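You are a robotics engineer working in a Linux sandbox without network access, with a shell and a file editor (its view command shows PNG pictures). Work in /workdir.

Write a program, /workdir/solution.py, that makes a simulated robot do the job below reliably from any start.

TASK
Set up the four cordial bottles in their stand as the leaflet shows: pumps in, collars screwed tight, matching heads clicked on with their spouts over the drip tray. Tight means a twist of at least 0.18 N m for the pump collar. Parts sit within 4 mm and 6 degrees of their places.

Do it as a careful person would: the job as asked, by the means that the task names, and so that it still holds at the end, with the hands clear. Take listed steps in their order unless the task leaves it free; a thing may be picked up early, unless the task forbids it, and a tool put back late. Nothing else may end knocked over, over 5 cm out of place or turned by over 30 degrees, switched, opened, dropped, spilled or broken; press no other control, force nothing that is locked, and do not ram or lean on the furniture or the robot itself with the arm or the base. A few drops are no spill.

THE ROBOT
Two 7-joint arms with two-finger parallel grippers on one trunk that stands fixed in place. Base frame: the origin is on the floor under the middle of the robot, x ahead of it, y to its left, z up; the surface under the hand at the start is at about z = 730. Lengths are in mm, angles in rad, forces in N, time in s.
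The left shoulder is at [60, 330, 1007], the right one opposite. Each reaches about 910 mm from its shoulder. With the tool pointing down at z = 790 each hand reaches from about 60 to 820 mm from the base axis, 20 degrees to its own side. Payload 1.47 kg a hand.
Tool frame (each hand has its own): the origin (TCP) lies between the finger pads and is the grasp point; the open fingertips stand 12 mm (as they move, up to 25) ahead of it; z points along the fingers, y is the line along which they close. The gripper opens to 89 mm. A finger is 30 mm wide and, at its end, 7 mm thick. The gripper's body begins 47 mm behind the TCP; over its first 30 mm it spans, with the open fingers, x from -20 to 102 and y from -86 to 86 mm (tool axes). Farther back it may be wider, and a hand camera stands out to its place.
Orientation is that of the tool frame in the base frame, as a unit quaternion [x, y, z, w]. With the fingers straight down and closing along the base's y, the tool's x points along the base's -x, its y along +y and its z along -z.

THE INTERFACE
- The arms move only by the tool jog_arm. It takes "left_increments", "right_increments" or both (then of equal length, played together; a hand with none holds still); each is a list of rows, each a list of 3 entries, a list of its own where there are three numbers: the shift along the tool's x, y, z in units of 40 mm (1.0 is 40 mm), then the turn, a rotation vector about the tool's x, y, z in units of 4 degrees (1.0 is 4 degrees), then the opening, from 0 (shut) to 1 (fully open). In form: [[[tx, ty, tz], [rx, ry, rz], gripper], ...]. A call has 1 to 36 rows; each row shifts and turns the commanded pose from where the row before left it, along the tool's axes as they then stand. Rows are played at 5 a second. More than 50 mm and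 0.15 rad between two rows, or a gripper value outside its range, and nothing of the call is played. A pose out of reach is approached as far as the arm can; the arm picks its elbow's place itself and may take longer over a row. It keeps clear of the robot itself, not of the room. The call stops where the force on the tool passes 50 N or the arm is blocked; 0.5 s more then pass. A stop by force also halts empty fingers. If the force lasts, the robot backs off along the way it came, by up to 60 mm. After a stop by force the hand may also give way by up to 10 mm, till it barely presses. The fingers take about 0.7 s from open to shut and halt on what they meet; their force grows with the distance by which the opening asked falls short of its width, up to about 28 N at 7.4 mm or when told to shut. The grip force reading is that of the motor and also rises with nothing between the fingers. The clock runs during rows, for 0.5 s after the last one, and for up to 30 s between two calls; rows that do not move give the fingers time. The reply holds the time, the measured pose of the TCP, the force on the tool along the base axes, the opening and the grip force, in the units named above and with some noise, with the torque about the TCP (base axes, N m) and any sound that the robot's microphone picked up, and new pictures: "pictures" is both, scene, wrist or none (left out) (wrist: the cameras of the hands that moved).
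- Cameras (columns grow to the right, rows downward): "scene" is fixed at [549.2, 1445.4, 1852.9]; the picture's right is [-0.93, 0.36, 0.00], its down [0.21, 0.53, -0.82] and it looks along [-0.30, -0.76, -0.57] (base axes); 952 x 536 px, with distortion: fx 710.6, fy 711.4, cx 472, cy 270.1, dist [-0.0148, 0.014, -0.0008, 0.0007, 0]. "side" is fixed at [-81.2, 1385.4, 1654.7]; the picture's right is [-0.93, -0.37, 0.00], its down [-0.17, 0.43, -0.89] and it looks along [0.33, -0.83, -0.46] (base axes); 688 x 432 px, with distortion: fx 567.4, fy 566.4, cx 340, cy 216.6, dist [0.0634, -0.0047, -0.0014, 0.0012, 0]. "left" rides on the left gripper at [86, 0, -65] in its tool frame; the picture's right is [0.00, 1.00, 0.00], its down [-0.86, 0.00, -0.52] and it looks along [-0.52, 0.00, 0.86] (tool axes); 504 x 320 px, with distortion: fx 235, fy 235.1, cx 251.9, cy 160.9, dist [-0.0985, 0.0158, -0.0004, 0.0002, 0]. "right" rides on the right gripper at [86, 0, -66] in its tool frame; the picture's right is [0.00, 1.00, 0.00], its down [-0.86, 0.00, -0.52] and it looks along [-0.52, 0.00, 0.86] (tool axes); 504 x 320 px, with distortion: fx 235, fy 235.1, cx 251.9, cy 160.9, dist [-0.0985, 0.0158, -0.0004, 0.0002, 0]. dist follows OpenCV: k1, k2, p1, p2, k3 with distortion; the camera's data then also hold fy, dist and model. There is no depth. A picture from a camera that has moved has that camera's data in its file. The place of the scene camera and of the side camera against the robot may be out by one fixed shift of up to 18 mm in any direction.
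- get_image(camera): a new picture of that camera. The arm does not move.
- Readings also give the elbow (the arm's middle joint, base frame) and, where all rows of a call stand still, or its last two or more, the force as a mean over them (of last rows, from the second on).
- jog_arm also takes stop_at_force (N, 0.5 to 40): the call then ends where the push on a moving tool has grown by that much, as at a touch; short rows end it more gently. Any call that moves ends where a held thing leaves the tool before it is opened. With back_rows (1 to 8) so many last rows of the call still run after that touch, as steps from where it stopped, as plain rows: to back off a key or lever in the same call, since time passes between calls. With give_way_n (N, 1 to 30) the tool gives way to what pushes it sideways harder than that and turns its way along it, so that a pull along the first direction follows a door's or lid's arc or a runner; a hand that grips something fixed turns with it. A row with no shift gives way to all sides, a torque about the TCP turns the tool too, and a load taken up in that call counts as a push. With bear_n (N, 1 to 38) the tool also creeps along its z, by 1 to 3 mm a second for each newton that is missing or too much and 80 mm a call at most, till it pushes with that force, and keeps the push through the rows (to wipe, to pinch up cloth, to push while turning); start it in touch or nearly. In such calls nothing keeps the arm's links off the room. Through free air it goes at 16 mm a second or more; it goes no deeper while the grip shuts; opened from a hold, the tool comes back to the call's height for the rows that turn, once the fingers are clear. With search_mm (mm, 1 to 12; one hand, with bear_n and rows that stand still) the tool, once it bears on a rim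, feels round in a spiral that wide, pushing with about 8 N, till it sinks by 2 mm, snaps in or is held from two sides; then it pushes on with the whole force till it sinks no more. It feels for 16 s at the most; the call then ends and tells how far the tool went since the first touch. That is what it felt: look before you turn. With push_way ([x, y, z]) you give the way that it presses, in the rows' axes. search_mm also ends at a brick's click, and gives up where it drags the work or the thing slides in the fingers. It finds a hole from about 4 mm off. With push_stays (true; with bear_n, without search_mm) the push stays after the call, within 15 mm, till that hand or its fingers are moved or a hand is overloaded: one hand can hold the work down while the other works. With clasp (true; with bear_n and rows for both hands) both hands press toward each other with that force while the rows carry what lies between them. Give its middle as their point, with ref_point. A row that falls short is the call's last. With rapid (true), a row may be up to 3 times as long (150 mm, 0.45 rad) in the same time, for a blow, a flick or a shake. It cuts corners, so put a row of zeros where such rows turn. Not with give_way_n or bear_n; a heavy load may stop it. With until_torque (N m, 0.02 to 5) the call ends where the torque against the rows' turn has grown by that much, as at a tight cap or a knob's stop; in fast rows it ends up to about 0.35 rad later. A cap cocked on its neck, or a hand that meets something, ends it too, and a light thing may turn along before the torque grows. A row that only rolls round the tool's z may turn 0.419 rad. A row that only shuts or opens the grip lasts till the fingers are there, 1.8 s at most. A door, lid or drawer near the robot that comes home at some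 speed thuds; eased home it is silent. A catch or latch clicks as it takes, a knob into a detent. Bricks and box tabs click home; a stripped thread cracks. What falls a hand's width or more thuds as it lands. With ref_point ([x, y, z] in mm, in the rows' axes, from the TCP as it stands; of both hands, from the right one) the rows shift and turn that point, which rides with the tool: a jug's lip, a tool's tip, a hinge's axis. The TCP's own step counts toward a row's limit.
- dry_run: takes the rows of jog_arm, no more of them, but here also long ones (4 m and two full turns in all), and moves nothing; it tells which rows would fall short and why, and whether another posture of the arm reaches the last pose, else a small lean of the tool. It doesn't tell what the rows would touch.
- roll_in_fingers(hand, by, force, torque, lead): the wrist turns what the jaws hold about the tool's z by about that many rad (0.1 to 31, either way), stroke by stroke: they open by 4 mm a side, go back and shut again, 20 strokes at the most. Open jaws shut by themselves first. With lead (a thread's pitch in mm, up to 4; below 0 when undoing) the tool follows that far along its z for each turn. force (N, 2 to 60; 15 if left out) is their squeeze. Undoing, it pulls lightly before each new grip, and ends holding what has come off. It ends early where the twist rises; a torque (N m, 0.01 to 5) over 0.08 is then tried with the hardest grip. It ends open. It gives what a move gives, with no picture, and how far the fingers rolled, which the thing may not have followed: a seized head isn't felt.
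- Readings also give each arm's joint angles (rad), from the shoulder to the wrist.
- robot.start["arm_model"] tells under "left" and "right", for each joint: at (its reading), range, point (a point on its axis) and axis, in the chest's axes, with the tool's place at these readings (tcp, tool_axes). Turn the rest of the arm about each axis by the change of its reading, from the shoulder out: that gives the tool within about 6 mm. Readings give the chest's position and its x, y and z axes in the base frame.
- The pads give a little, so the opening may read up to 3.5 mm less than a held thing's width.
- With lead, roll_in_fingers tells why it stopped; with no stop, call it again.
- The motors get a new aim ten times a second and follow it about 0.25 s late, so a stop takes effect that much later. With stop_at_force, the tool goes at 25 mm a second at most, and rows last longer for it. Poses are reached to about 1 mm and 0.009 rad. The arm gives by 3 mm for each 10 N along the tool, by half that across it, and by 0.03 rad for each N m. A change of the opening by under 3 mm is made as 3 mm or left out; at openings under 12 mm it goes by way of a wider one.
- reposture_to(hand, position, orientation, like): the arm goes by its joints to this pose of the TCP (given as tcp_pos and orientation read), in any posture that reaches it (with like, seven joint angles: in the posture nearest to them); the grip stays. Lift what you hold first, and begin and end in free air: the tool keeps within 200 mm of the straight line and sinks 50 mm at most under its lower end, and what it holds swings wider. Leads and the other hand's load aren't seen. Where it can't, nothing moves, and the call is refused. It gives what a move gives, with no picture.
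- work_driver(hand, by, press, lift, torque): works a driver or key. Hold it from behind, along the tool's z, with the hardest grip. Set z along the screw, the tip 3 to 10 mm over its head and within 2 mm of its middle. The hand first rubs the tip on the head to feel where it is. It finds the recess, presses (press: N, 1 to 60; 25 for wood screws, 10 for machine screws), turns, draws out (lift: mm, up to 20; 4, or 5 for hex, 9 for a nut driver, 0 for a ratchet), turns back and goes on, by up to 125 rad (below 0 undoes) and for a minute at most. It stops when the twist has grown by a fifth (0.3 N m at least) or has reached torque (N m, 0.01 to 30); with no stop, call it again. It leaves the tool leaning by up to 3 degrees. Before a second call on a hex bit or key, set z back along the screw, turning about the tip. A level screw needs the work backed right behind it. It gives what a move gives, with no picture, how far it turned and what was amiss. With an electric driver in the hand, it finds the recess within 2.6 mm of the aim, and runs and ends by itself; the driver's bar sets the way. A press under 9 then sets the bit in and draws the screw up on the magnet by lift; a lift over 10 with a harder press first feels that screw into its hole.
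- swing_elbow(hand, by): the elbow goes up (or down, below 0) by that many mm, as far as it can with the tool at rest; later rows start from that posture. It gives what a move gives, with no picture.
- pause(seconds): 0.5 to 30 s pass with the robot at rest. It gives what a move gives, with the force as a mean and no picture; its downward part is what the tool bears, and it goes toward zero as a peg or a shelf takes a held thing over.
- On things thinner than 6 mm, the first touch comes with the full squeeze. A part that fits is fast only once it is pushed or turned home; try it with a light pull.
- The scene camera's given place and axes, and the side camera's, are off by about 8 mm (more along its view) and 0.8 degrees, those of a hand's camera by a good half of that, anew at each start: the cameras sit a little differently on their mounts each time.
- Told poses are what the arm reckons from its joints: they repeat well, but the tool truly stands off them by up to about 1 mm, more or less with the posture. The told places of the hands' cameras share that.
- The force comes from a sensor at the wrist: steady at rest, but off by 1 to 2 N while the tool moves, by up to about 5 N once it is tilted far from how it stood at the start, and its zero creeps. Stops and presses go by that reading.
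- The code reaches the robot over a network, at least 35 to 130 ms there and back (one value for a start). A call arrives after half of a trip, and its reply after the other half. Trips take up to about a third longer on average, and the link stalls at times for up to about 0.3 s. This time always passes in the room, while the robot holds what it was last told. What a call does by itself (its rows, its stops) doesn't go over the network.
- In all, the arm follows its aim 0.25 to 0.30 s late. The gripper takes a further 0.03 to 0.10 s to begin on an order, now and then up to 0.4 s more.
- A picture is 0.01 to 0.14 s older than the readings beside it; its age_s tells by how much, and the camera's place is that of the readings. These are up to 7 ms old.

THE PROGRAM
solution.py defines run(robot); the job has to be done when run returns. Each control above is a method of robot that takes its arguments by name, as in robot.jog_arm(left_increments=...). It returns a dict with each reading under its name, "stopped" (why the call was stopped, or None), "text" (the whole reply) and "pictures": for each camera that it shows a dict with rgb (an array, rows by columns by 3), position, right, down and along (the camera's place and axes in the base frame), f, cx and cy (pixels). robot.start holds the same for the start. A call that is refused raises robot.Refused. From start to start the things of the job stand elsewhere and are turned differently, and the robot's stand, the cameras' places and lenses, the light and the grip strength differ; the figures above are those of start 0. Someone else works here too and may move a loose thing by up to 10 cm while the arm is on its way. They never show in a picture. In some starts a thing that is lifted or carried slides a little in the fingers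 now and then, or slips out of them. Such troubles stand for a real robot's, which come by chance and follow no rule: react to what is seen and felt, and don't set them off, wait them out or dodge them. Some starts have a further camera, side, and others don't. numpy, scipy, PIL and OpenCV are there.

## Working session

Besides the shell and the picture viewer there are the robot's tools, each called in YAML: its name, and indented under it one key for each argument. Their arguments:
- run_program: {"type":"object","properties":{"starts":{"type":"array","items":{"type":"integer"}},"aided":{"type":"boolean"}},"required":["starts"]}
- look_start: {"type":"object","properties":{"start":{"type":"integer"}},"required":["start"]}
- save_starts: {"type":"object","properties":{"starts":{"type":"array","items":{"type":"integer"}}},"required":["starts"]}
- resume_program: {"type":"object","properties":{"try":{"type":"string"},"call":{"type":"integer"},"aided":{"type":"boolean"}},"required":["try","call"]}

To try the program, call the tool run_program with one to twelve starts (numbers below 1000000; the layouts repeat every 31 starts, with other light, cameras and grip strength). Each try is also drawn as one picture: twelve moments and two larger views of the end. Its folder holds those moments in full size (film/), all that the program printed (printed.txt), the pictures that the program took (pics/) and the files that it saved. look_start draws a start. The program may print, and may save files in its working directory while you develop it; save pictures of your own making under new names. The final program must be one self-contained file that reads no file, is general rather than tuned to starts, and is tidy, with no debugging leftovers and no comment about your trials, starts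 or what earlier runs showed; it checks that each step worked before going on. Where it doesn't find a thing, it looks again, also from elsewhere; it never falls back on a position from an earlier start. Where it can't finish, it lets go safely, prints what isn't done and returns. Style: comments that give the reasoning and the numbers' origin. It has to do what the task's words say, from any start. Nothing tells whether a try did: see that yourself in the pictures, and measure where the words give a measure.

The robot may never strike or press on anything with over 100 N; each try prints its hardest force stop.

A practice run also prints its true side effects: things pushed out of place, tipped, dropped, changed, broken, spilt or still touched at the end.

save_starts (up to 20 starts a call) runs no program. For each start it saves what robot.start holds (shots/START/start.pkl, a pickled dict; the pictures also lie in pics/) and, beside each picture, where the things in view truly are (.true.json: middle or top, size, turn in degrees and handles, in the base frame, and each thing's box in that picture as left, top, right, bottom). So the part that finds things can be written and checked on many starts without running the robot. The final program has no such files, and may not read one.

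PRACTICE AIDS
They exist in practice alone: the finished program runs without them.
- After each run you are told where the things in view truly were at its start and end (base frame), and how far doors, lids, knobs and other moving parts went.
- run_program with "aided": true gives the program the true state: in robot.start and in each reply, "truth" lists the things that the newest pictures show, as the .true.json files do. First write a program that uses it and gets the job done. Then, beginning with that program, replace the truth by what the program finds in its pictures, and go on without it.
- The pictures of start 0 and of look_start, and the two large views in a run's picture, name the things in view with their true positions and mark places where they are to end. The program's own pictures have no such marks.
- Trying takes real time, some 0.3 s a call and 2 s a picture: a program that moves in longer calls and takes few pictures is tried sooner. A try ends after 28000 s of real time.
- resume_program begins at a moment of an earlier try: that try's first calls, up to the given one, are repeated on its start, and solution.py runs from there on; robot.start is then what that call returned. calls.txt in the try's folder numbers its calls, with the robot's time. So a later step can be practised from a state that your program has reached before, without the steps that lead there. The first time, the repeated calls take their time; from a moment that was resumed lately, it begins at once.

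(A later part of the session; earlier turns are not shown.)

View /workdir/v/a.png

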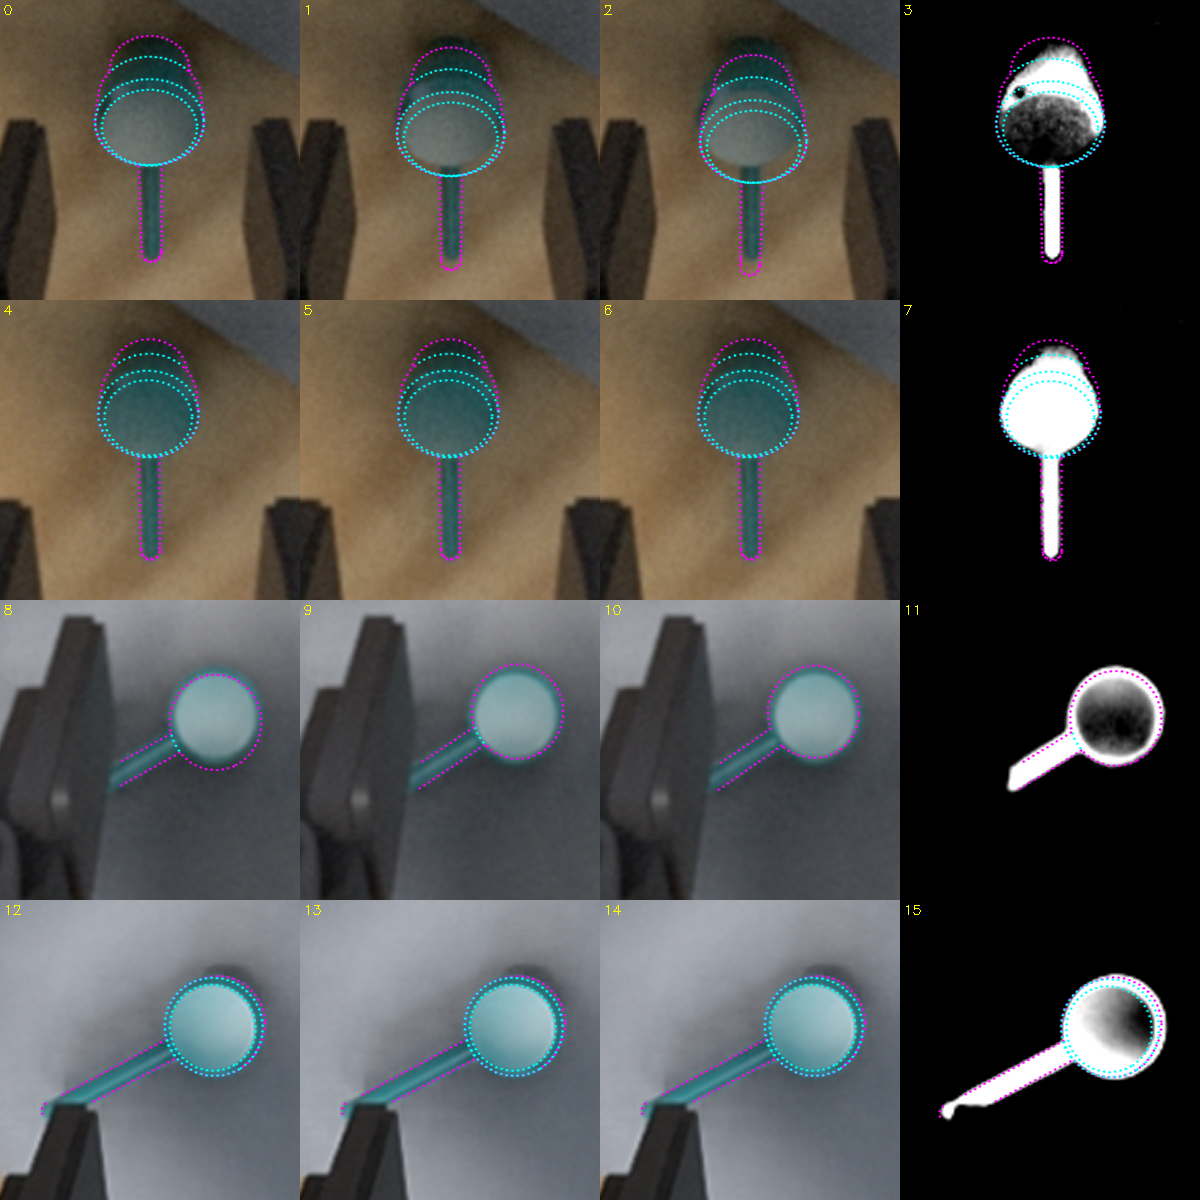

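```bash
cd /workdir && cat src/p1_shapes.py src/p2_vision.py
```

```text
"""Set up four cordial bottles in their stand: bottles, pumps, collars, heads.

Every thing has a measured model made of convex solids. The same models are
fitted to the edges in the hand cameras' pictures and are used to keep the hands
clear of their surroundings. Lengths are in mm; poses are 4 x 4 matrices.
"""
import collections
import functools
import heapq
import itertools

import cv2
import numpy as np
from scipy.spatial import ConvexHull
from scipy.spatial.transform import Rotation

TABLE = 730.0               # given
MAT = TABLE + 6.0           # top of the two grey mats that the parts come on
UP = np.array([0.0, 0.0, 1.0])


# ---------------------------------------------------------------- poses

def shift(x=0.0, y=0.0, z=0.0):
    pose = np.eye(4)
    pose[:3, 3] = x, y, z
    return pose


def turn(axis, degrees):
    pose = np.eye(4)
    pose[:3, :3] = Rotation.from_euler(axis, degrees, degrees=True).as_matrix()
    return pose


def from_step(step):
    """The pose for six numbers: a shift and a rotation vector."""
    pose = shift(*step[:3])
    pose[:3, :3] = cv2.Rodrigues(np.asarray(step[3:], float))[0]
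    return pose


def to_step(pose):
    return np.r_[pose[:3, 3], Rotation.from_matrix(pose[:3, :3]).as_rotvec()]


def inv(pose):
    return np.linalg.inv(pose)


def apply(pose, points):
    """Points carried by one pose, or by each of a stack of poses."""
    return points @ np.swapaxes(pose[..., :3, :3], -1, -2) + pose[..., None, :3, 3]


def norm(vectors):
    return np.linalg.norm(vectors, axis=-1)


def yaw_of(pose):
    return np.degrees(np.arctan2(pose[1, 0], pose[0, 0]))


def tilt_of(pose):
    return np.degrees(np.arccos(np.clip(pose[2, 2], -1, 1)))


def raised(pose, height, way=UP):
    return shift(*(height * way)) @ pose


def wrap(degrees, period=360.0):
    return (degrees + period / 2) % period - period / 2


DOWN = turn("y", 180)       # fingers down, the camera on the robot's side


# ---------------------------------------------------------------- shapes

class Solid:
    """A convex piece: its corner points and the planes that bound it."""

    def __init__(self, *points):
        self.points = np.vstack(points).astype(float)
        self.planes = np.unique(ConvexHull(self.points).equations.round(3), axis=0)


def ring(radius, z, half=0.0):
    """A circle, or a square of that half width whose corners have the radius."""
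    angle = (np.arange(32) + 0.5) * np.pi / 16
    way = np.c_[np.cos(angle), np.sin(angle)]
    return np.c_[radius * way + max(half - radius, 0) * np.sign(way), np.full(32, z)]


def turned(*profile):
    return Solid(*(ring(radius, z) for radius, z in profile))


def box(xs, ys, zs):
    return Solid(list(itertools.product(xs, ys, zs)))


def rectangle(xs, ys, z):
    return np.array([(xs[i], ys[j], z) for i, j in ((0, 0), (1, 0), (1, 1), (0, 1))], float)


def disc(centre, axis, radius):
    across = np.linalg.svd([axis])[2][1:]
    return centre + ring(radius, 0)[::2, :2] @ across


def rod(start, end, radius):
    axis = np.subtract(end, start)
    return Solid(disc(start, axis, radius), disc(end, axis, radius))


class Shape:
    """Solids, closed lines for the sharp edges that show inside their outline, and
    finer lines that only show in the hand."""

    def __init__(self, solids, lines=(), fine=()):
        self.solids, self.lines, self.fine = solids, lines, fine
        self.points = np.vstack([solid.points for solid in solids])
        self.low, self.high = self.points.min(0), self.points.max(0)

    def skin(self):
        """Points about 9 mm apart on the surface, the corners among them."""
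        points = [self.points]
        for solid in self.solids:
            for corners in solid.points[ConvexHull(solid.points).simplices]:
                n = int(norm(corners - np.roll(corners, 1, 0)).max() / 5) + 1
                shares = [(i, j, n - i - j) for i in range(n + 1) for j in range(n + 1 - i)]
                points.append(np.array(shares) @ corners / n)
        points = np.vstack(points)
        return np.vstack([points[np.unique(np.round(points / 9), axis=0, return_index=True)[1]],
                          self.points[np.unique(np.round(self.points / 4), axis=0, return_index=True)[1]]])

    def gap(self, points):
        """How far points are outside the shape at least; below zero inside it."""
        return np.min([(s.planes[:, :3] @ points.T + s.planes[:, 3:]).max(0) for s in self.solids], 0)

    def nearness(self, eye, points, grow):
        """For rays from the eye, the distance to the point over the distance at which
        they meet the grown shape: above 1 it hides the point, at 0 it is missed."""
        rays, nearest = np.float32(points - eye).T, np.zeros(len(points))
        for solid in self.solids:
            outside = solid.planes[:, :3] @ eye + solid.planes[:, 3] - grow + 1e-5
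            cuts = np.float32(solid.planes[:, :3] / -outside[:, None]) @ rays
            enter = cuts[outside > 0].min(0, initial=np.inf)
            leave = cuts[outside < 0].max(0, initial=0)
            nearest = np.maximum(nearest, np.where(enter > leave, enter, 0))
        return nearest


# The sizes below were measured in close, calibrated pictures of each thing.
# Each has its origin under the middle of its foot and z along its axis.
POCKET_X = (-105, -35, 35, 105)     # left to right, seen from the drip tray (-y)
POCKET_Y, POCKET_FLOOR, POCKET_RIM, TRAY = 27.5, 16, 56, 21.5
STAND = Shape([box((-144.1, 144.1), (-11.9, 67), (0, POCKET_RIM)),
               box((-144.1, 144.1), (-67, 0), (0, 16))],
              [rectangle((x - 26.8, x + 26.8), (0.1, 54.9), POCKET_RIM) for x in POCKET_X]
              + [rectangle((-134, 134), (-61.3, -17.5), TRAY)])
SLOT_X = (-93, -31, 31, 93)         # where the rack holds the pumps, 8 above its foot
RACK = Shape([box((-130, 130), (-15, 15), (108, 130)),
              box((-130, -122), (-15, 15), (0, 109)), box((122, 130), (-15, 15), (0, 109))],
             [rectangle((-130, 130), (-15, 15), 130)])
LEAFLET_LEAN = shift(z=4) @ turn("x", -32)
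LEAFLET = Shape([Solid(apply(LEAFLET_LEAN, box(     # many points, as some may be behind a camera
    np.linspace(-213, 213, 9), (0, 4), np.linspace(0, 310, 8)).points))])
BOTTLE = Shape([Solid(ring(5.5, 0, 22.8), ring(8.2, 2.4, 25.5), ring(8.2, 116.4, 25.5), ring(15.8, 123.6)),
                turned((13.4, 120), (13.4, 142))], [ring(10.5, 142), ring(8, 117.7, 23.7)])
PUMP = Shape([turned((3.2, 0), (3.2, 84)), turned((3.2, 78.5), (8.3, 88.3), (8.3, 123)),    # tube, body
              turned((13.1, 121.6), (13.1, 122.6), (12.4, 123.3)),                          # flange
              turned((7.5, 123), (7.5, 140.5), (6.7, 141.3)), turned((4, 140), (4, 161.1), (3, 162.1))],
             [ring(3, 162.1), ring(7.1, 141.1), ring(7.5, 123.3), ring(12.4, 123.3)])
COLLAR = Shape([turned((17.7, 0), (17.7, 17.2), (16.8, 19))], [ring(8.2, 19), ring(14.5, 0)], [ring(16.8, 19)])
HEAD = Shape([turned((10.7, 0), (10.7, 15)), turned((12.8, 13.7), (12.8, 23.3), (11.1, 25)),
              rod((0, -10, 19.4), (0, -50.5, 18.3), 2.85),                      # the spout
              rod((0, -49.5, 18.3), (0, -55.6, 12.2), 2.85)],
             [ring(4.5, 0)], [ring(11.1, 25), ring(12.8, 23.3)])


def resting(shape, turned_by, span):
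    """A way to rest, midway between table and mat height, and the span of yaws that differ."""
    return shift(z=TABLE + 3 - apply(turned_by, shape.points)[:, 2].min()) @ turned_by, span


RESTS = {
    STAND: [(shift(z=TABLE), 360)], LEAFLET: [(shift(z=TABLE), 360)], RACK: [(shift(z=MAT), 180)],
    BOTTLE: [resting(BOTTLE, shift(), 90), resting(BOTTLE, turn("x", 90), 360)],
    PUMP: [(shift(z=MAT + 8), 1), resting(PUMP, turn("x", 85.3), 360)],     # in the rack, or lying
    COLLAR: [resting(COLLAR, turn("y", a), span) for a, span in ((0, 1), (180, 0), (90, 360))],
    HEAD: [resting(HEAD, turn("yx", a), 360) for a in ((0, 0), (180, 0), (82, 10), (-82, 10))]}


def tip_of(width):
    """The fingertips' z: they swing on 55 mm links and stand at 12 when open."""
    return np.sqrt(55.0 ** 2 - (width / 2 - 9) ** 2) - 30.04


def finger_solids(width):
    """For each finger the pad, the plate behind it, the rib on that and the inner link."""
    y, tip, solids = width / 2, tip_of(width), []
    pad = ring(3, 0)[:, :2]
    pad += np.sign(pad) * (11.6, 15.8) + (0, tip - 20.2)
    for side in (-1, 1):
        solids += [Solid(*(np.insert(pad, 1, side * (y + depth), 1) for depth in (0.1, 3))),
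                   box((-15.8, 15.8), (side * (y + 1.9), side * (y + 7.05)), (tip - 39.3, tip - 2.5)),
                   box((-8, 8), (side * (y + 3), side * (y + 13.8)), (tip - 45, tip - 11.8)),
                   link(side, 13.1, (y + 11, tip - 46), (20, -76))]
    return solids


def link(side, half, *pivots):
    return Solid(*(disc((x, side * y, z), (1, 0, 0), 6.1) for x in (-half, half) for y, z in pivots))


@functools.lru_cache(None)
def hand_shape(width):
    """The whole hand at an opening in whole mm, in the tool frame."""
    swing = np.arcsin((width / 2 - 9) / 55) + 0.48
    solids = finger_solids(width) + [
        link(side, 7, (width / 2 + 11, tip_of(width) - 46), (35, -91),
             (35 + 49 * np.sin(swing), -91 + 49 * np.cos(swing))) for side in (-1, 1)]
    body = Solid(*(rectangle((-x, x), (-y, y), z) for x, y, z in (
        (25, 35, -47), (14, 51, -47), (37, 22, -125), (22, 50, -125))), ring(41, -160))
    plug = box((-54, -30), (-16, 16), (-120, -82))
    camera = box((-12, 12), (-12, 12), (-12, 12)).points
    return Shape(solids + [body, plug, rod((30, 0, -122), (85, 0, -86), 6),
                           Solid(apply(shift(90, 0, -83) @ turn("y", -31), camera))])


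class Thing:
    def __init__(self, name, shape, colour=None, pose=None):
        self.name, self.shape, self.colour, self.pose = name, shape, colour, pose
        self.base = None        # the thing that it sits in or on, if any
        self.lay = None         # the pose that it was last picked up from

    def at(self, pose):
        return Thing(self.name, self.shape, self.colour, pose)

    def nearness(self, eye, points, grow):
        local = apply(inv(self.pose), np.vstack([eye, points]))
        return self.shape.nearness(local[0], local[1:], grow)

    @property
    def middle(self):
        return apply(self.pose, (self.shape.low + self.shape.high)[None] / 2)[0]

    @property
    def lowest(self):
        return apply(self.pose, self.shape.points)[:, 2].min()

    @property
    def radius(self):
        return norm(self.shape.high - self.shape.low) / 2


# ---------------------------------------------------------------- pictures

FOCAL, CANVAS = 235.0, np.array([568, 352])     # pinhole that holds a hand camera's picture
PINHOLE = np.array([[FOCAL, 0, CANVAS[0] / 2], [0, FOCAL, CANVAS[1] / 2], [0, 0, 1]])


def sample(image, pixels):
    if not pixels.size:
        return np.zeros(pixels.shape[:2] + image.shape[2:])
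    return cv2.remap(image, pixels.astype(np.float32), None, cv2.INTER_LINEAR)


def ramp(value, zero, one):
    return np.clip((value - zero) / (one - zero), 0, 1)


class View:
    """A hand camera's picture, rid of lens distortion, with the camera's pose."""

    def __init__(self, picture, pose, blockers, gain=1.0):
        lens = np.array([[picture["f"], 0, picture["cx"]],
                         [0, picture.get("fy", picture["f"]), picture["cy"]], [0, 0, 1]])
        source = cv2.initUndistortRectifyMap(lens, np.array(picture.get("dist", np.zeros(5))),
                                             None, PINHOLE, CANVAS, cv2.CV_32FC2)[0]
        rgb = np.float32(picture["rgb"]) / 255
        self.rgb = cv2.remap(rgb, source, None, cv2.INTER_CUBIC, borderMode=cv2.BORDER_REPLICATE)
        self.pose, self.gain = pose, gain
        self.masks = {}
        # The palm can show in the lowest rows.
        self.clear = sample(np.ones(rgb.shape[:2], np.uint8)[:-20], source)
        for thing in blockers:
            self.clear &= 1 - self.silhouette(thing)
        self.clear = cv2.erode(self.clear, np.ones((5, 5), np.uint8))

    @property
    def eye(self):
        return self.pose[:3, 3]

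    def project(self, points):
        local = (points - self.eye) @ self.pose[:3, :3]
        return FOCAL * local[..., :2] / np.maximum(local[..., 2:], 1) + CANVAS / 2

    def ahead(self, points):
        """Those of the points that lie well in front of the camera."""
        return points[(points - self.eye) @ self.pose[:3, 2] > 0.2 * norm(points - self.eye) + 12]

    def silhouette(self, thing):
        image = np.zeros(CANVAS[::-1], np.uint8)
        for solid in thing.shape.solids:
            points = self.ahead(apply(thing.pose, solid.points))
            if len(points):
                hull = cv2.convexHull(np.int32(16 * self.project(points)))
                cv2.fillConvexPoly(image, hull, 1, shift=4)
        return image

    def depth(self, things):
        """The distance from the camera to the nearest of the things, for each pixel."""
        image = np.full(CANVAS[::-1], 1e4, np.float32)
        for thing in things:
            rows, columns = np.nonzero(self.silhouette(thing))
            rays = np.c_[np.c_[columns, rows] - CANVAS / 2, np.full(len(rows), FOCAL)]
            near = thing.nearness(self.eye, apply(self.pose, rays / norm(rays)[:, None]), 1.0)
            image[rows, columns] = np.minimum(image[rows, columns], 1 / (near + 1e-4))
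        return image

    def mask(self, colour):
        """How much each pixel looks like that colour, from 0 to 1."""
        if colour not in self.masks:
            self.masks[colour] = np.float32(colour_mask(self.rgb * self.gain, colour))
        return self.masks[colour]


def colour_mask(rgb, colour):
    """The limits lie between the colours as measured with the table's wood at WOOD:
    hue 3 red, 26 the stand, 35 the table, 47 yellow, 139 green, 181 teal."""
    rgb = np.float32(np.clip(cv2.GaussianBlur(rgb, None, 0.5), 0.01, None))
    hue, saturation, value = cv2.split(cv2.cvtColor(rgb, cv2.COLOR_RGB2HSV))

    def band(centre, half, fade):
        return ramp(abs(wrap(hue - centre)), half + fade, half) * ramp(value * saturation, 0.04, 0.09)

    # Grey things differ from their background only by degree, so these masks are slopes.
    if colour == "black":
        return 1.6 * ramp(np.log(value), -0.3, -3.0) * ramp(value * saturation, 0.2, 0.07)
    if colour == "white":
        return ramp(np.log(rgb.min(2)), -1.3, -0.1) * ramp(saturation, 0.5, 0.2)
    if colour == "edge":
        step = cv2.morphologyEx(rgb, cv2.MORPH_GRADIENT, np.ones((3, 3), np.uint8))
        return ramp(norm(step), 0.05, 0.15) * cv2.dilate(ramp(saturation, 0.25, 0.15), None)
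    if colour == "yellow":      # near the wood in hue, but far purer
        pure = ramp((rgb[..., 1] - rgb[..., 2]) / value, 0.42, 0.54) * band(50, 12, 5)
        return np.maximum(pure, band(56, 11, 4) * ramp(saturation, 0.25, 0.4))
    centre, half, fade, pale = {"red": (0, 10, 6, 0.25), "brown": (24, 5, 3, 0.25),
                                "green": (132, 24, 8, 0.15), "teal": (181, 14, 8, 0.15)}[colour]
    return band(centre, half, fade) * ramp(saturation, pale, pale + 0.2)


WOOD = np.array([0.68, 0.55, 0.36])


def white_balance(views):
    """Gains that bring the table's wood, the brighter and redder half of what the
    views show at table height, to WOOD."""
    grid = np.stack(np.meshgrid(np.arange(380, 720, 8), np.arange(-550, 600, 8), TABLE), -1)[:, :, 0]
    rgb = np.vstack([sample(v.rgb, v.project(grid))[sample(v.clear, v.project(grid)) > 0]
                     for v in views])
    rgb = rgb[rgb[:, 1] > np.percentile(rgb[:, 1], 30)]
    redness = rgb[:, 0] / (rgb[:, 2] + 0.01)
    return WOOD / np.median(rgb[redness > np.median(redness)], axis=0)


def outline(thing, view, others=()):
    """Points 2 px apart on a thing's visible edges, with their normals in the
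    picture, and whether they are on its border against the background."""
    points, normals = [np.zeros((0, 3))], [np.zeros((0, 2))]
    lines = [*thing.shape.lines, *(thing.shape.fine if norm(thing.middle - view.eye) < 200 else ())]
    for corners, solid in [(solid.points, True) for solid in thing.shape.solids] + [(line, False) for line in lines]:
        corners = view.ahead(apply(thing.pose, corners))
        if len(corners) < 4:
            continue
        pixels = view.project(corners)
        order = cv2.convexHull(np.float32(pixels), returnPoints=False)[:, 0] if solid \
            else np.arange(len(corners))
        order = np.r_[order, order[0]]
        sides = np.diff(pixels[order], axis=0)
        length = np.r_[0, np.cumsum(norm(sides) + 1e-6)]
        along = np.arange(0, length[-1], 2.0)
        points.append(np.stack([np.interp(along, length, c) for c in corners[order].T], 1))
        normals.append(sides[np.searchsorted(length, along, "right") - 1, ::-1] * (1, -1))
    points, normals = np.vstack(points), np.vstack(normals)
    normals /= norm(normals)[:, None] + 1e-9

    seen = sample(view.clear, view.project(points)[None])[0] > 0
    seen &= thing.nearness(view.eye, points, -0.15) < 1
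    for other in others:
        if other is not thing and in_front(other, thing, view):
            seen &= other.nearness(view.eye, points, 1.0) < 1.02
    points, normals = points[seen], normals[seen]
    beside = points + normals @ view.pose[:3, :2].T * 1.5 / FOCAL * norm(points - view.eye)[:, None]
    return points, normals, thing.nearness(view.eye, beside, 0) == 0


def in_front(other, thing, view):
    ray, offset = thing.middle - view.eye, other.middle - view.eye
    part = np.clip(offset @ ray / (ray @ ray), 0, 1)
    return norm(offset - part * ray) < other.radius + part * thing.radius


# ---------------------------------------------------------------- fitting

class Edges:
    """Edge strength in a picture along the normals through a thing's outline."""

    def __init__(self, thing, view, others, reach, by_colour=False):
        self.view = view
        points, normals, border = outline(thing, view, others)
        glare = thing.shape is COLLAR and norm(thing.middle - view.eye) < 260   # as bright as the mat
        by_colour = by_colour and not glare and thing.colour not in ("edge", "white")
        keep = border if by_colour else np.ones(len(points), bool)
        self.points, self.normals, self.start = points[keep], normals[keep], view.project(points[keep])
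        self.offsets = np.arange(-reach - 1, reach + 1.1, 0.5)
        if not keep.any():
            return
        taps = np.arange(-reach - 1.5, reach + 1.6, 0.5)
        pixels = self.start[:, None] + taps[:, None] * self.normals[:, None]
        tangents = self.normals[:, None, ::-1] * (0.7, -0.7)
        image = view.mask(thing.colour) if by_colour else view.rgb
        values = sum(sample(image, pixels + k * tangents) for k in (-1, 0, 1)) / 3
        fall = values[:, :-2] - values[:, 2:]
        self.strength = 0.2 * np.maximum(fall, 0) if by_colour else norm(fall)
        before, here, after = self.strength[:, :-2], self.strength[:, 1:-1], self.strength[:, 2:]
        peak = (here > before) & (here >= after)
        self.peaks = self.offsets[1:-1] + peak * 0.25 * (after - before) \
            / np.maximum(2 * here - before - after, 1e-6)
        # Grain makes steps of up to 0.02 a pixel; from 0.06 on, an edge is plain.
        self.trust = peak * here ** 2 / (here ** 2 + 0.04 ** 2)
        self.appeal = peak * here ** 0.7

    def moved(self, motion):
        return ((self.view.project(apply(motion, self.points)) - self.start) * self.normals).sum(-1)

    def match(self, motion, spread):
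        """For each point, the way to the likeliest edge, and a weight for it."""
        miss = self.peaks - self.moved(motion)[:, None]
        best = (self.appeal * np.exp(-0.5 * (miss / (1.5 * spread)) ** 2)).argmax(1)
        chosen = np.arange(len(best)), best
        return miss[chosen], self.trust[chosen] / (1 + (miss[chosen] / spread) ** 2)


def fit(sights, frame, sigma, others=(), reach=8):
    """The motion that brings things onto the edges in pictures. `sights` pairs views
    with things at their expected poses, which they may leave together by about `sigma`
    along and about the axes of `frame`. The search narrows from `reach` pixels: first to
    the border of a thing's colour, which is hard to mistake, then to the sharp edges."""
    nudges = np.array([0.05] * 3 + [5e-4] * 3)
    step, prior = np.zeros(6), np.diag(1 / np.square(np.maximum(sigma, 1e-5)))
    first = sights[0][1][0]
    if first.shape in (PUMP, COLLAR):       # their turn about their own axis can't be seen
        prior[3:, 3:] += 1e8 * np.outer(*[first.pose[:3, 2] @ frame[:3, :3]] * 2)

    def motion(step):
        return frame @ from_step(step) @ inv(frame)

    for pixels in (r for r in (30, 20, 13, 8, 4, 2, 1.2) if r <= reach):
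        start, edges = motion(step), []
        for view, things in sights:
            moved = [thing.at(start @ thing.pose) for thing in things]
            edges += [Edges(thing, view, [*others, *moved], pixels, pixels > 2) for thing in moved]
        edges = [e for e in edges if len(e.points)]
        for spread in pixels * np.array([0.8, 0.6, 0.45, 0.35]) if edges else ():
            motions = np.array([motion(step + d) for d in np.vstack([np.zeros(6), np.diag(nudges)])]) @ inv(start)
            moved = np.hstack([e.moved(motions) for e in edges])
            slope = (moved[1:] - moved[0]) / nudges[:, None]
            miss, weight = np.hstack([e.match(motions[0], spread) for e in edges])
            weight /= max(spread, 1) ** 2
            step += np.linalg.solve(slope * weight @ slope.T + prior, slope * weight @ miss - prior @ step)
    return motion(step)


def fitted(thing, views, frame, sigma, others=(), reach=8):
    return thing.at(fit([(view, [thing]) for view in views], frame, sigma, others, reach) @ thing.pose)


def matched(things, views, others, by_colour=False):
    """The share of the outline of one or more things that lies on edges, or on their colours'
    borders. A match on one side only, as along a mat's edge, is discounted, and twenty
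    points count as missed, so that a mere glimpse proves little."""
    total, count = 0.0, 20
    for thing, view in itertools.product(np.atleast_1d(things), views):
        edges = Edges(thing, view, others, 2, by_colour)
        if len(edges.points):
            weight = edges.match(np.eye(4), 1.3 if by_colour else 0.8)[1]
            total += max(weight.sum() - norm((weight - weight.mean()) @ edges.normals), 0)
            count += len(weight)
    return total / count


def agreement(things, views, others):
    """From 0 to 1, how well both edges and colours bear out that the things are there."""
    return np.sqrt(matched(things, views, others) * matched(things, views, others, True))


def spun(part, views, span=180):
    """A fit loses a head's thin spout if that is 10 degrees off. So where the colour shows
    the spout in another direction, this gives the head's pose turned that way, in a list."""
    if part.shape is not HEAD:
        return []
    yaws, votes = np.arange(-span, span, 2), 0
    poses = np.array([part.pose @ turn("z", yaw) for yaw in yaws])
    for view, (aside, weight) in itertools.product(views, ((0, 2), (-7, -1), (7, -1))):
        pixels = view.project(apply(poses, np.linspace((aside, -26, 19), (aside, -50, 18.3), 9)))
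        votes += weight * (sample(view.mask(part.colour), pixels) * sample(view.clear, pixels)).sum(1)
    return [poses[np.argmax(votes)]] if abs(yaws[np.argmax(votes)]) > 4 else []


def settle(part, views, others):
    """Fit a part that lies about. It may be tipped from a mat's edge down to the table, which
    makes 11 degrees or more; a fit within 7 degrees of a plain rest is levelled. Pictures
    tell height poorly, so it is only used to choose between the table and a mat."""
    for reach in (8, 2):
        part = fitted(part, views, shift(*part.middle), (15, 15, 3, 0.15, 0.15, 0.3), others, reach)
    upward = max((rest[2, :3] for rest, _ in RESTS[part.shape]), key=lambda up: up @ part.pose[2, :3])
    level = Rotation.align_vectors([UP], [part.pose[:3, :3] @ upward])[0].as_rotvec()
    if plain := norm(level) < np.radians(7):
        part.pose = from_step(np.r_[part.middle, level]) @ shift(*-part.middle) @ part.pose
    if part.lowest < MAT + 4:
        part.pose = raised(part.pose, (MAT if plain and part.lowest > TABLE + 3 else TABLE) - part.lowest)
    return fitted(part, views, shift(*part.middle), (15, 15, 0, 0, 0, 0.3), others, 4)


# ---------------------------------------------------------------- searching

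CELL = 4.0
GRID = np.stack(np.meshgrid(np.arange(180, 1140, CELL), np.arange(-760, 800, CELL), indexing="ij"), -1)


@functools.lru_cache(None)
def probes(shape, number):
    """Points in a resting shape and points beside it, as seen from above."""
    rest = RESTS[shape][number][0]
    if shape is RACK:           # grey on grey: known by the edges of its bar alone
        edge = np.array([(x, y, 130) for x in range(-130, 131, 10) for y in (-15, 15)]
                        + [(x, y, 130) for x in (-130, 130) for y in range(-12, 13, 3)])
        return apply(rest, edge), apply(rest, np.vstack([edge * (1.07, 1.6, 1), edge * (0.93, 0.4, 1)]))
    if shape is LEAFLET:        # only its margin is plain white
        margin = np.array([(x, 0, -150) for x in range(-200, 201, 16)]
                          + [(x, 0, z) for x in (-207, 207) for z in range(-140, 0, 14)])
        return [apply(rest @ LEAFLET_LEAN @ shift(z=156), margin * scale) for scale in (1, 1.08)]
    # The stand's tray is not brown, and a pump's thin tube hardly shows.
    solids = {STAND: shape.solids[:1], PUMP: shape.solids[2 - number:]}.get(shape, shape.solids)
    thing, random = Thing("", Shape(solids), pose=rest), np.random.default_rng(0)
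    inner = apply(rest, np.vstack([random.dirichlet(np.full(len(s.points), 2 / len(s.points)),
                                                    48 // len(solids)) @ s.points for s in solids]))
    angle = 2.4 * np.arange(len(inner))

    def walked_out(grow):
        points = inner.copy()
        for _ in range(450):
            within = thing.nearness(1e5 * UP, points, grow) > 0
            points[within, :2] += np.c_[np.cos(angle), np.sin(angle)][within]
        return points

    return np.vstack([inner, walked_out(-1.9)]), walked_out(6)


def search(thing, riders, views, others, wanted, lift):
    """Likely poses for things of this look on the table, or `lift` above it. The pictures
    vote on a grid for the colour, and each way of resting is swept over the votes at all
    turns. Bottles that ride on the thing hide much of it, so their colours count too."""
    depths = [np.where(view.clear, view.depth(others), 0) for view in views]

    @functools.lru_cache(None)
    def votes(colour, z):
        points = np.float32(np.insert(GRID, 2, z, -1))
        total, count = 0, 0.5   # half a vote against, so that barely seen places lose
        for view, depth in zip(views, depths):
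            pixels = view.project(points)
            seen = sample(depth, pixels) > norm(points - view.eye) - 6
            total, count = total + seen * sample(view.mask(colour), pixels), count + seen
        return (np.pad(np.float32(total / count), 75),
                np.pad(np.float32((total + 0.25) / count) ** 2, 75, constant_values=1))

    def mean_vote(points, layer, colour=thing.colour):
        return sum(votes(colour, int(z * CELL))[layer][75 + i:75 + i + len(GRID), 75 + j:75 + j + GRID.shape[1]]
                   for i, j, z in np.int32(np.round(points / CELL))) / len(points)

    for number, (rest, span) in enumerate(RESTS[thing.shape]):
        inner, outer = probes(thing.shape, number)
        middle = inner[:, :2].mean(0)
        peaks = []
        for yaw in np.arange(0, span, np.degrees(2 * CELL / norm(inner[:, :2] - middle).max())):
            spin = turn("z", yaw) @ shift(*-middle, lift)
            score = mean_vote(apply(spin, inner), 0) - np.sqrt(mean_vote(apply(spin, outer), 1))
            for bottle in (rider for rider in riders if rider.shape is BOTTLE):
                points = apply(spin @ rest @ inv(thing.pose) @ bottle.pose, ring(20, 100)[::4])
                score += mean_vote(points, 0, bottle.colour) / 2
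            for _ in range(wanted + 2):
                i, j = np.unravel_index(score.argmax(), score.shape)
                peaks.append((score[i, j], shift(*GRID[i, j]) @ spin))
                cv2.circle(score, (j, i), 6, -9, -1)
        tried = []
        for _, place in sorted(peaks, key=lambda peak: -peak[0]):
            points = apply(place, inner)
            if len(tried) < wanted + 3 and all(norm(points - p).mean() > 25 for p in tried):
                tried.append(points)
                yield place @ rest


def calibrate(views, widths, mount):
    """The camera's true pose on the hand, from how it sees the fingers. It is off the
    told one by some 4 mm and 0.3 degrees along and about each axis."""
    fingers = [[Thing("fingers", Shape(finger_solids(w)), "black", np.eye(4))] for w in widths]
    return inv(fit(list(zip(views, fingers)), mount, [4] * 3 + [0.005] * 3, reach=30)) @ mount


def true_up(views, things, mount):
    """The fingers fix the camera's direction only roughly. Things of known height, seen
    from opposite sides, correct it. The views are changed to suit."""
    tools = [view.pose @ inv(mount) for view in views]
    for view in views:
        view.pose = mount
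    sights = [(view, [thing.at(inv(tool) @ thing.pose) for thing in things]) for view, tool in zip(views, tools)]
    mount = inv(fit(sights, shift(z=10), (0, 0, 0, 0.005, 0.005, 0.005), reach=4)) @ mount
    for view, tool in zip(views, tools):
        view.pose = tool @ mount
    return mount
```

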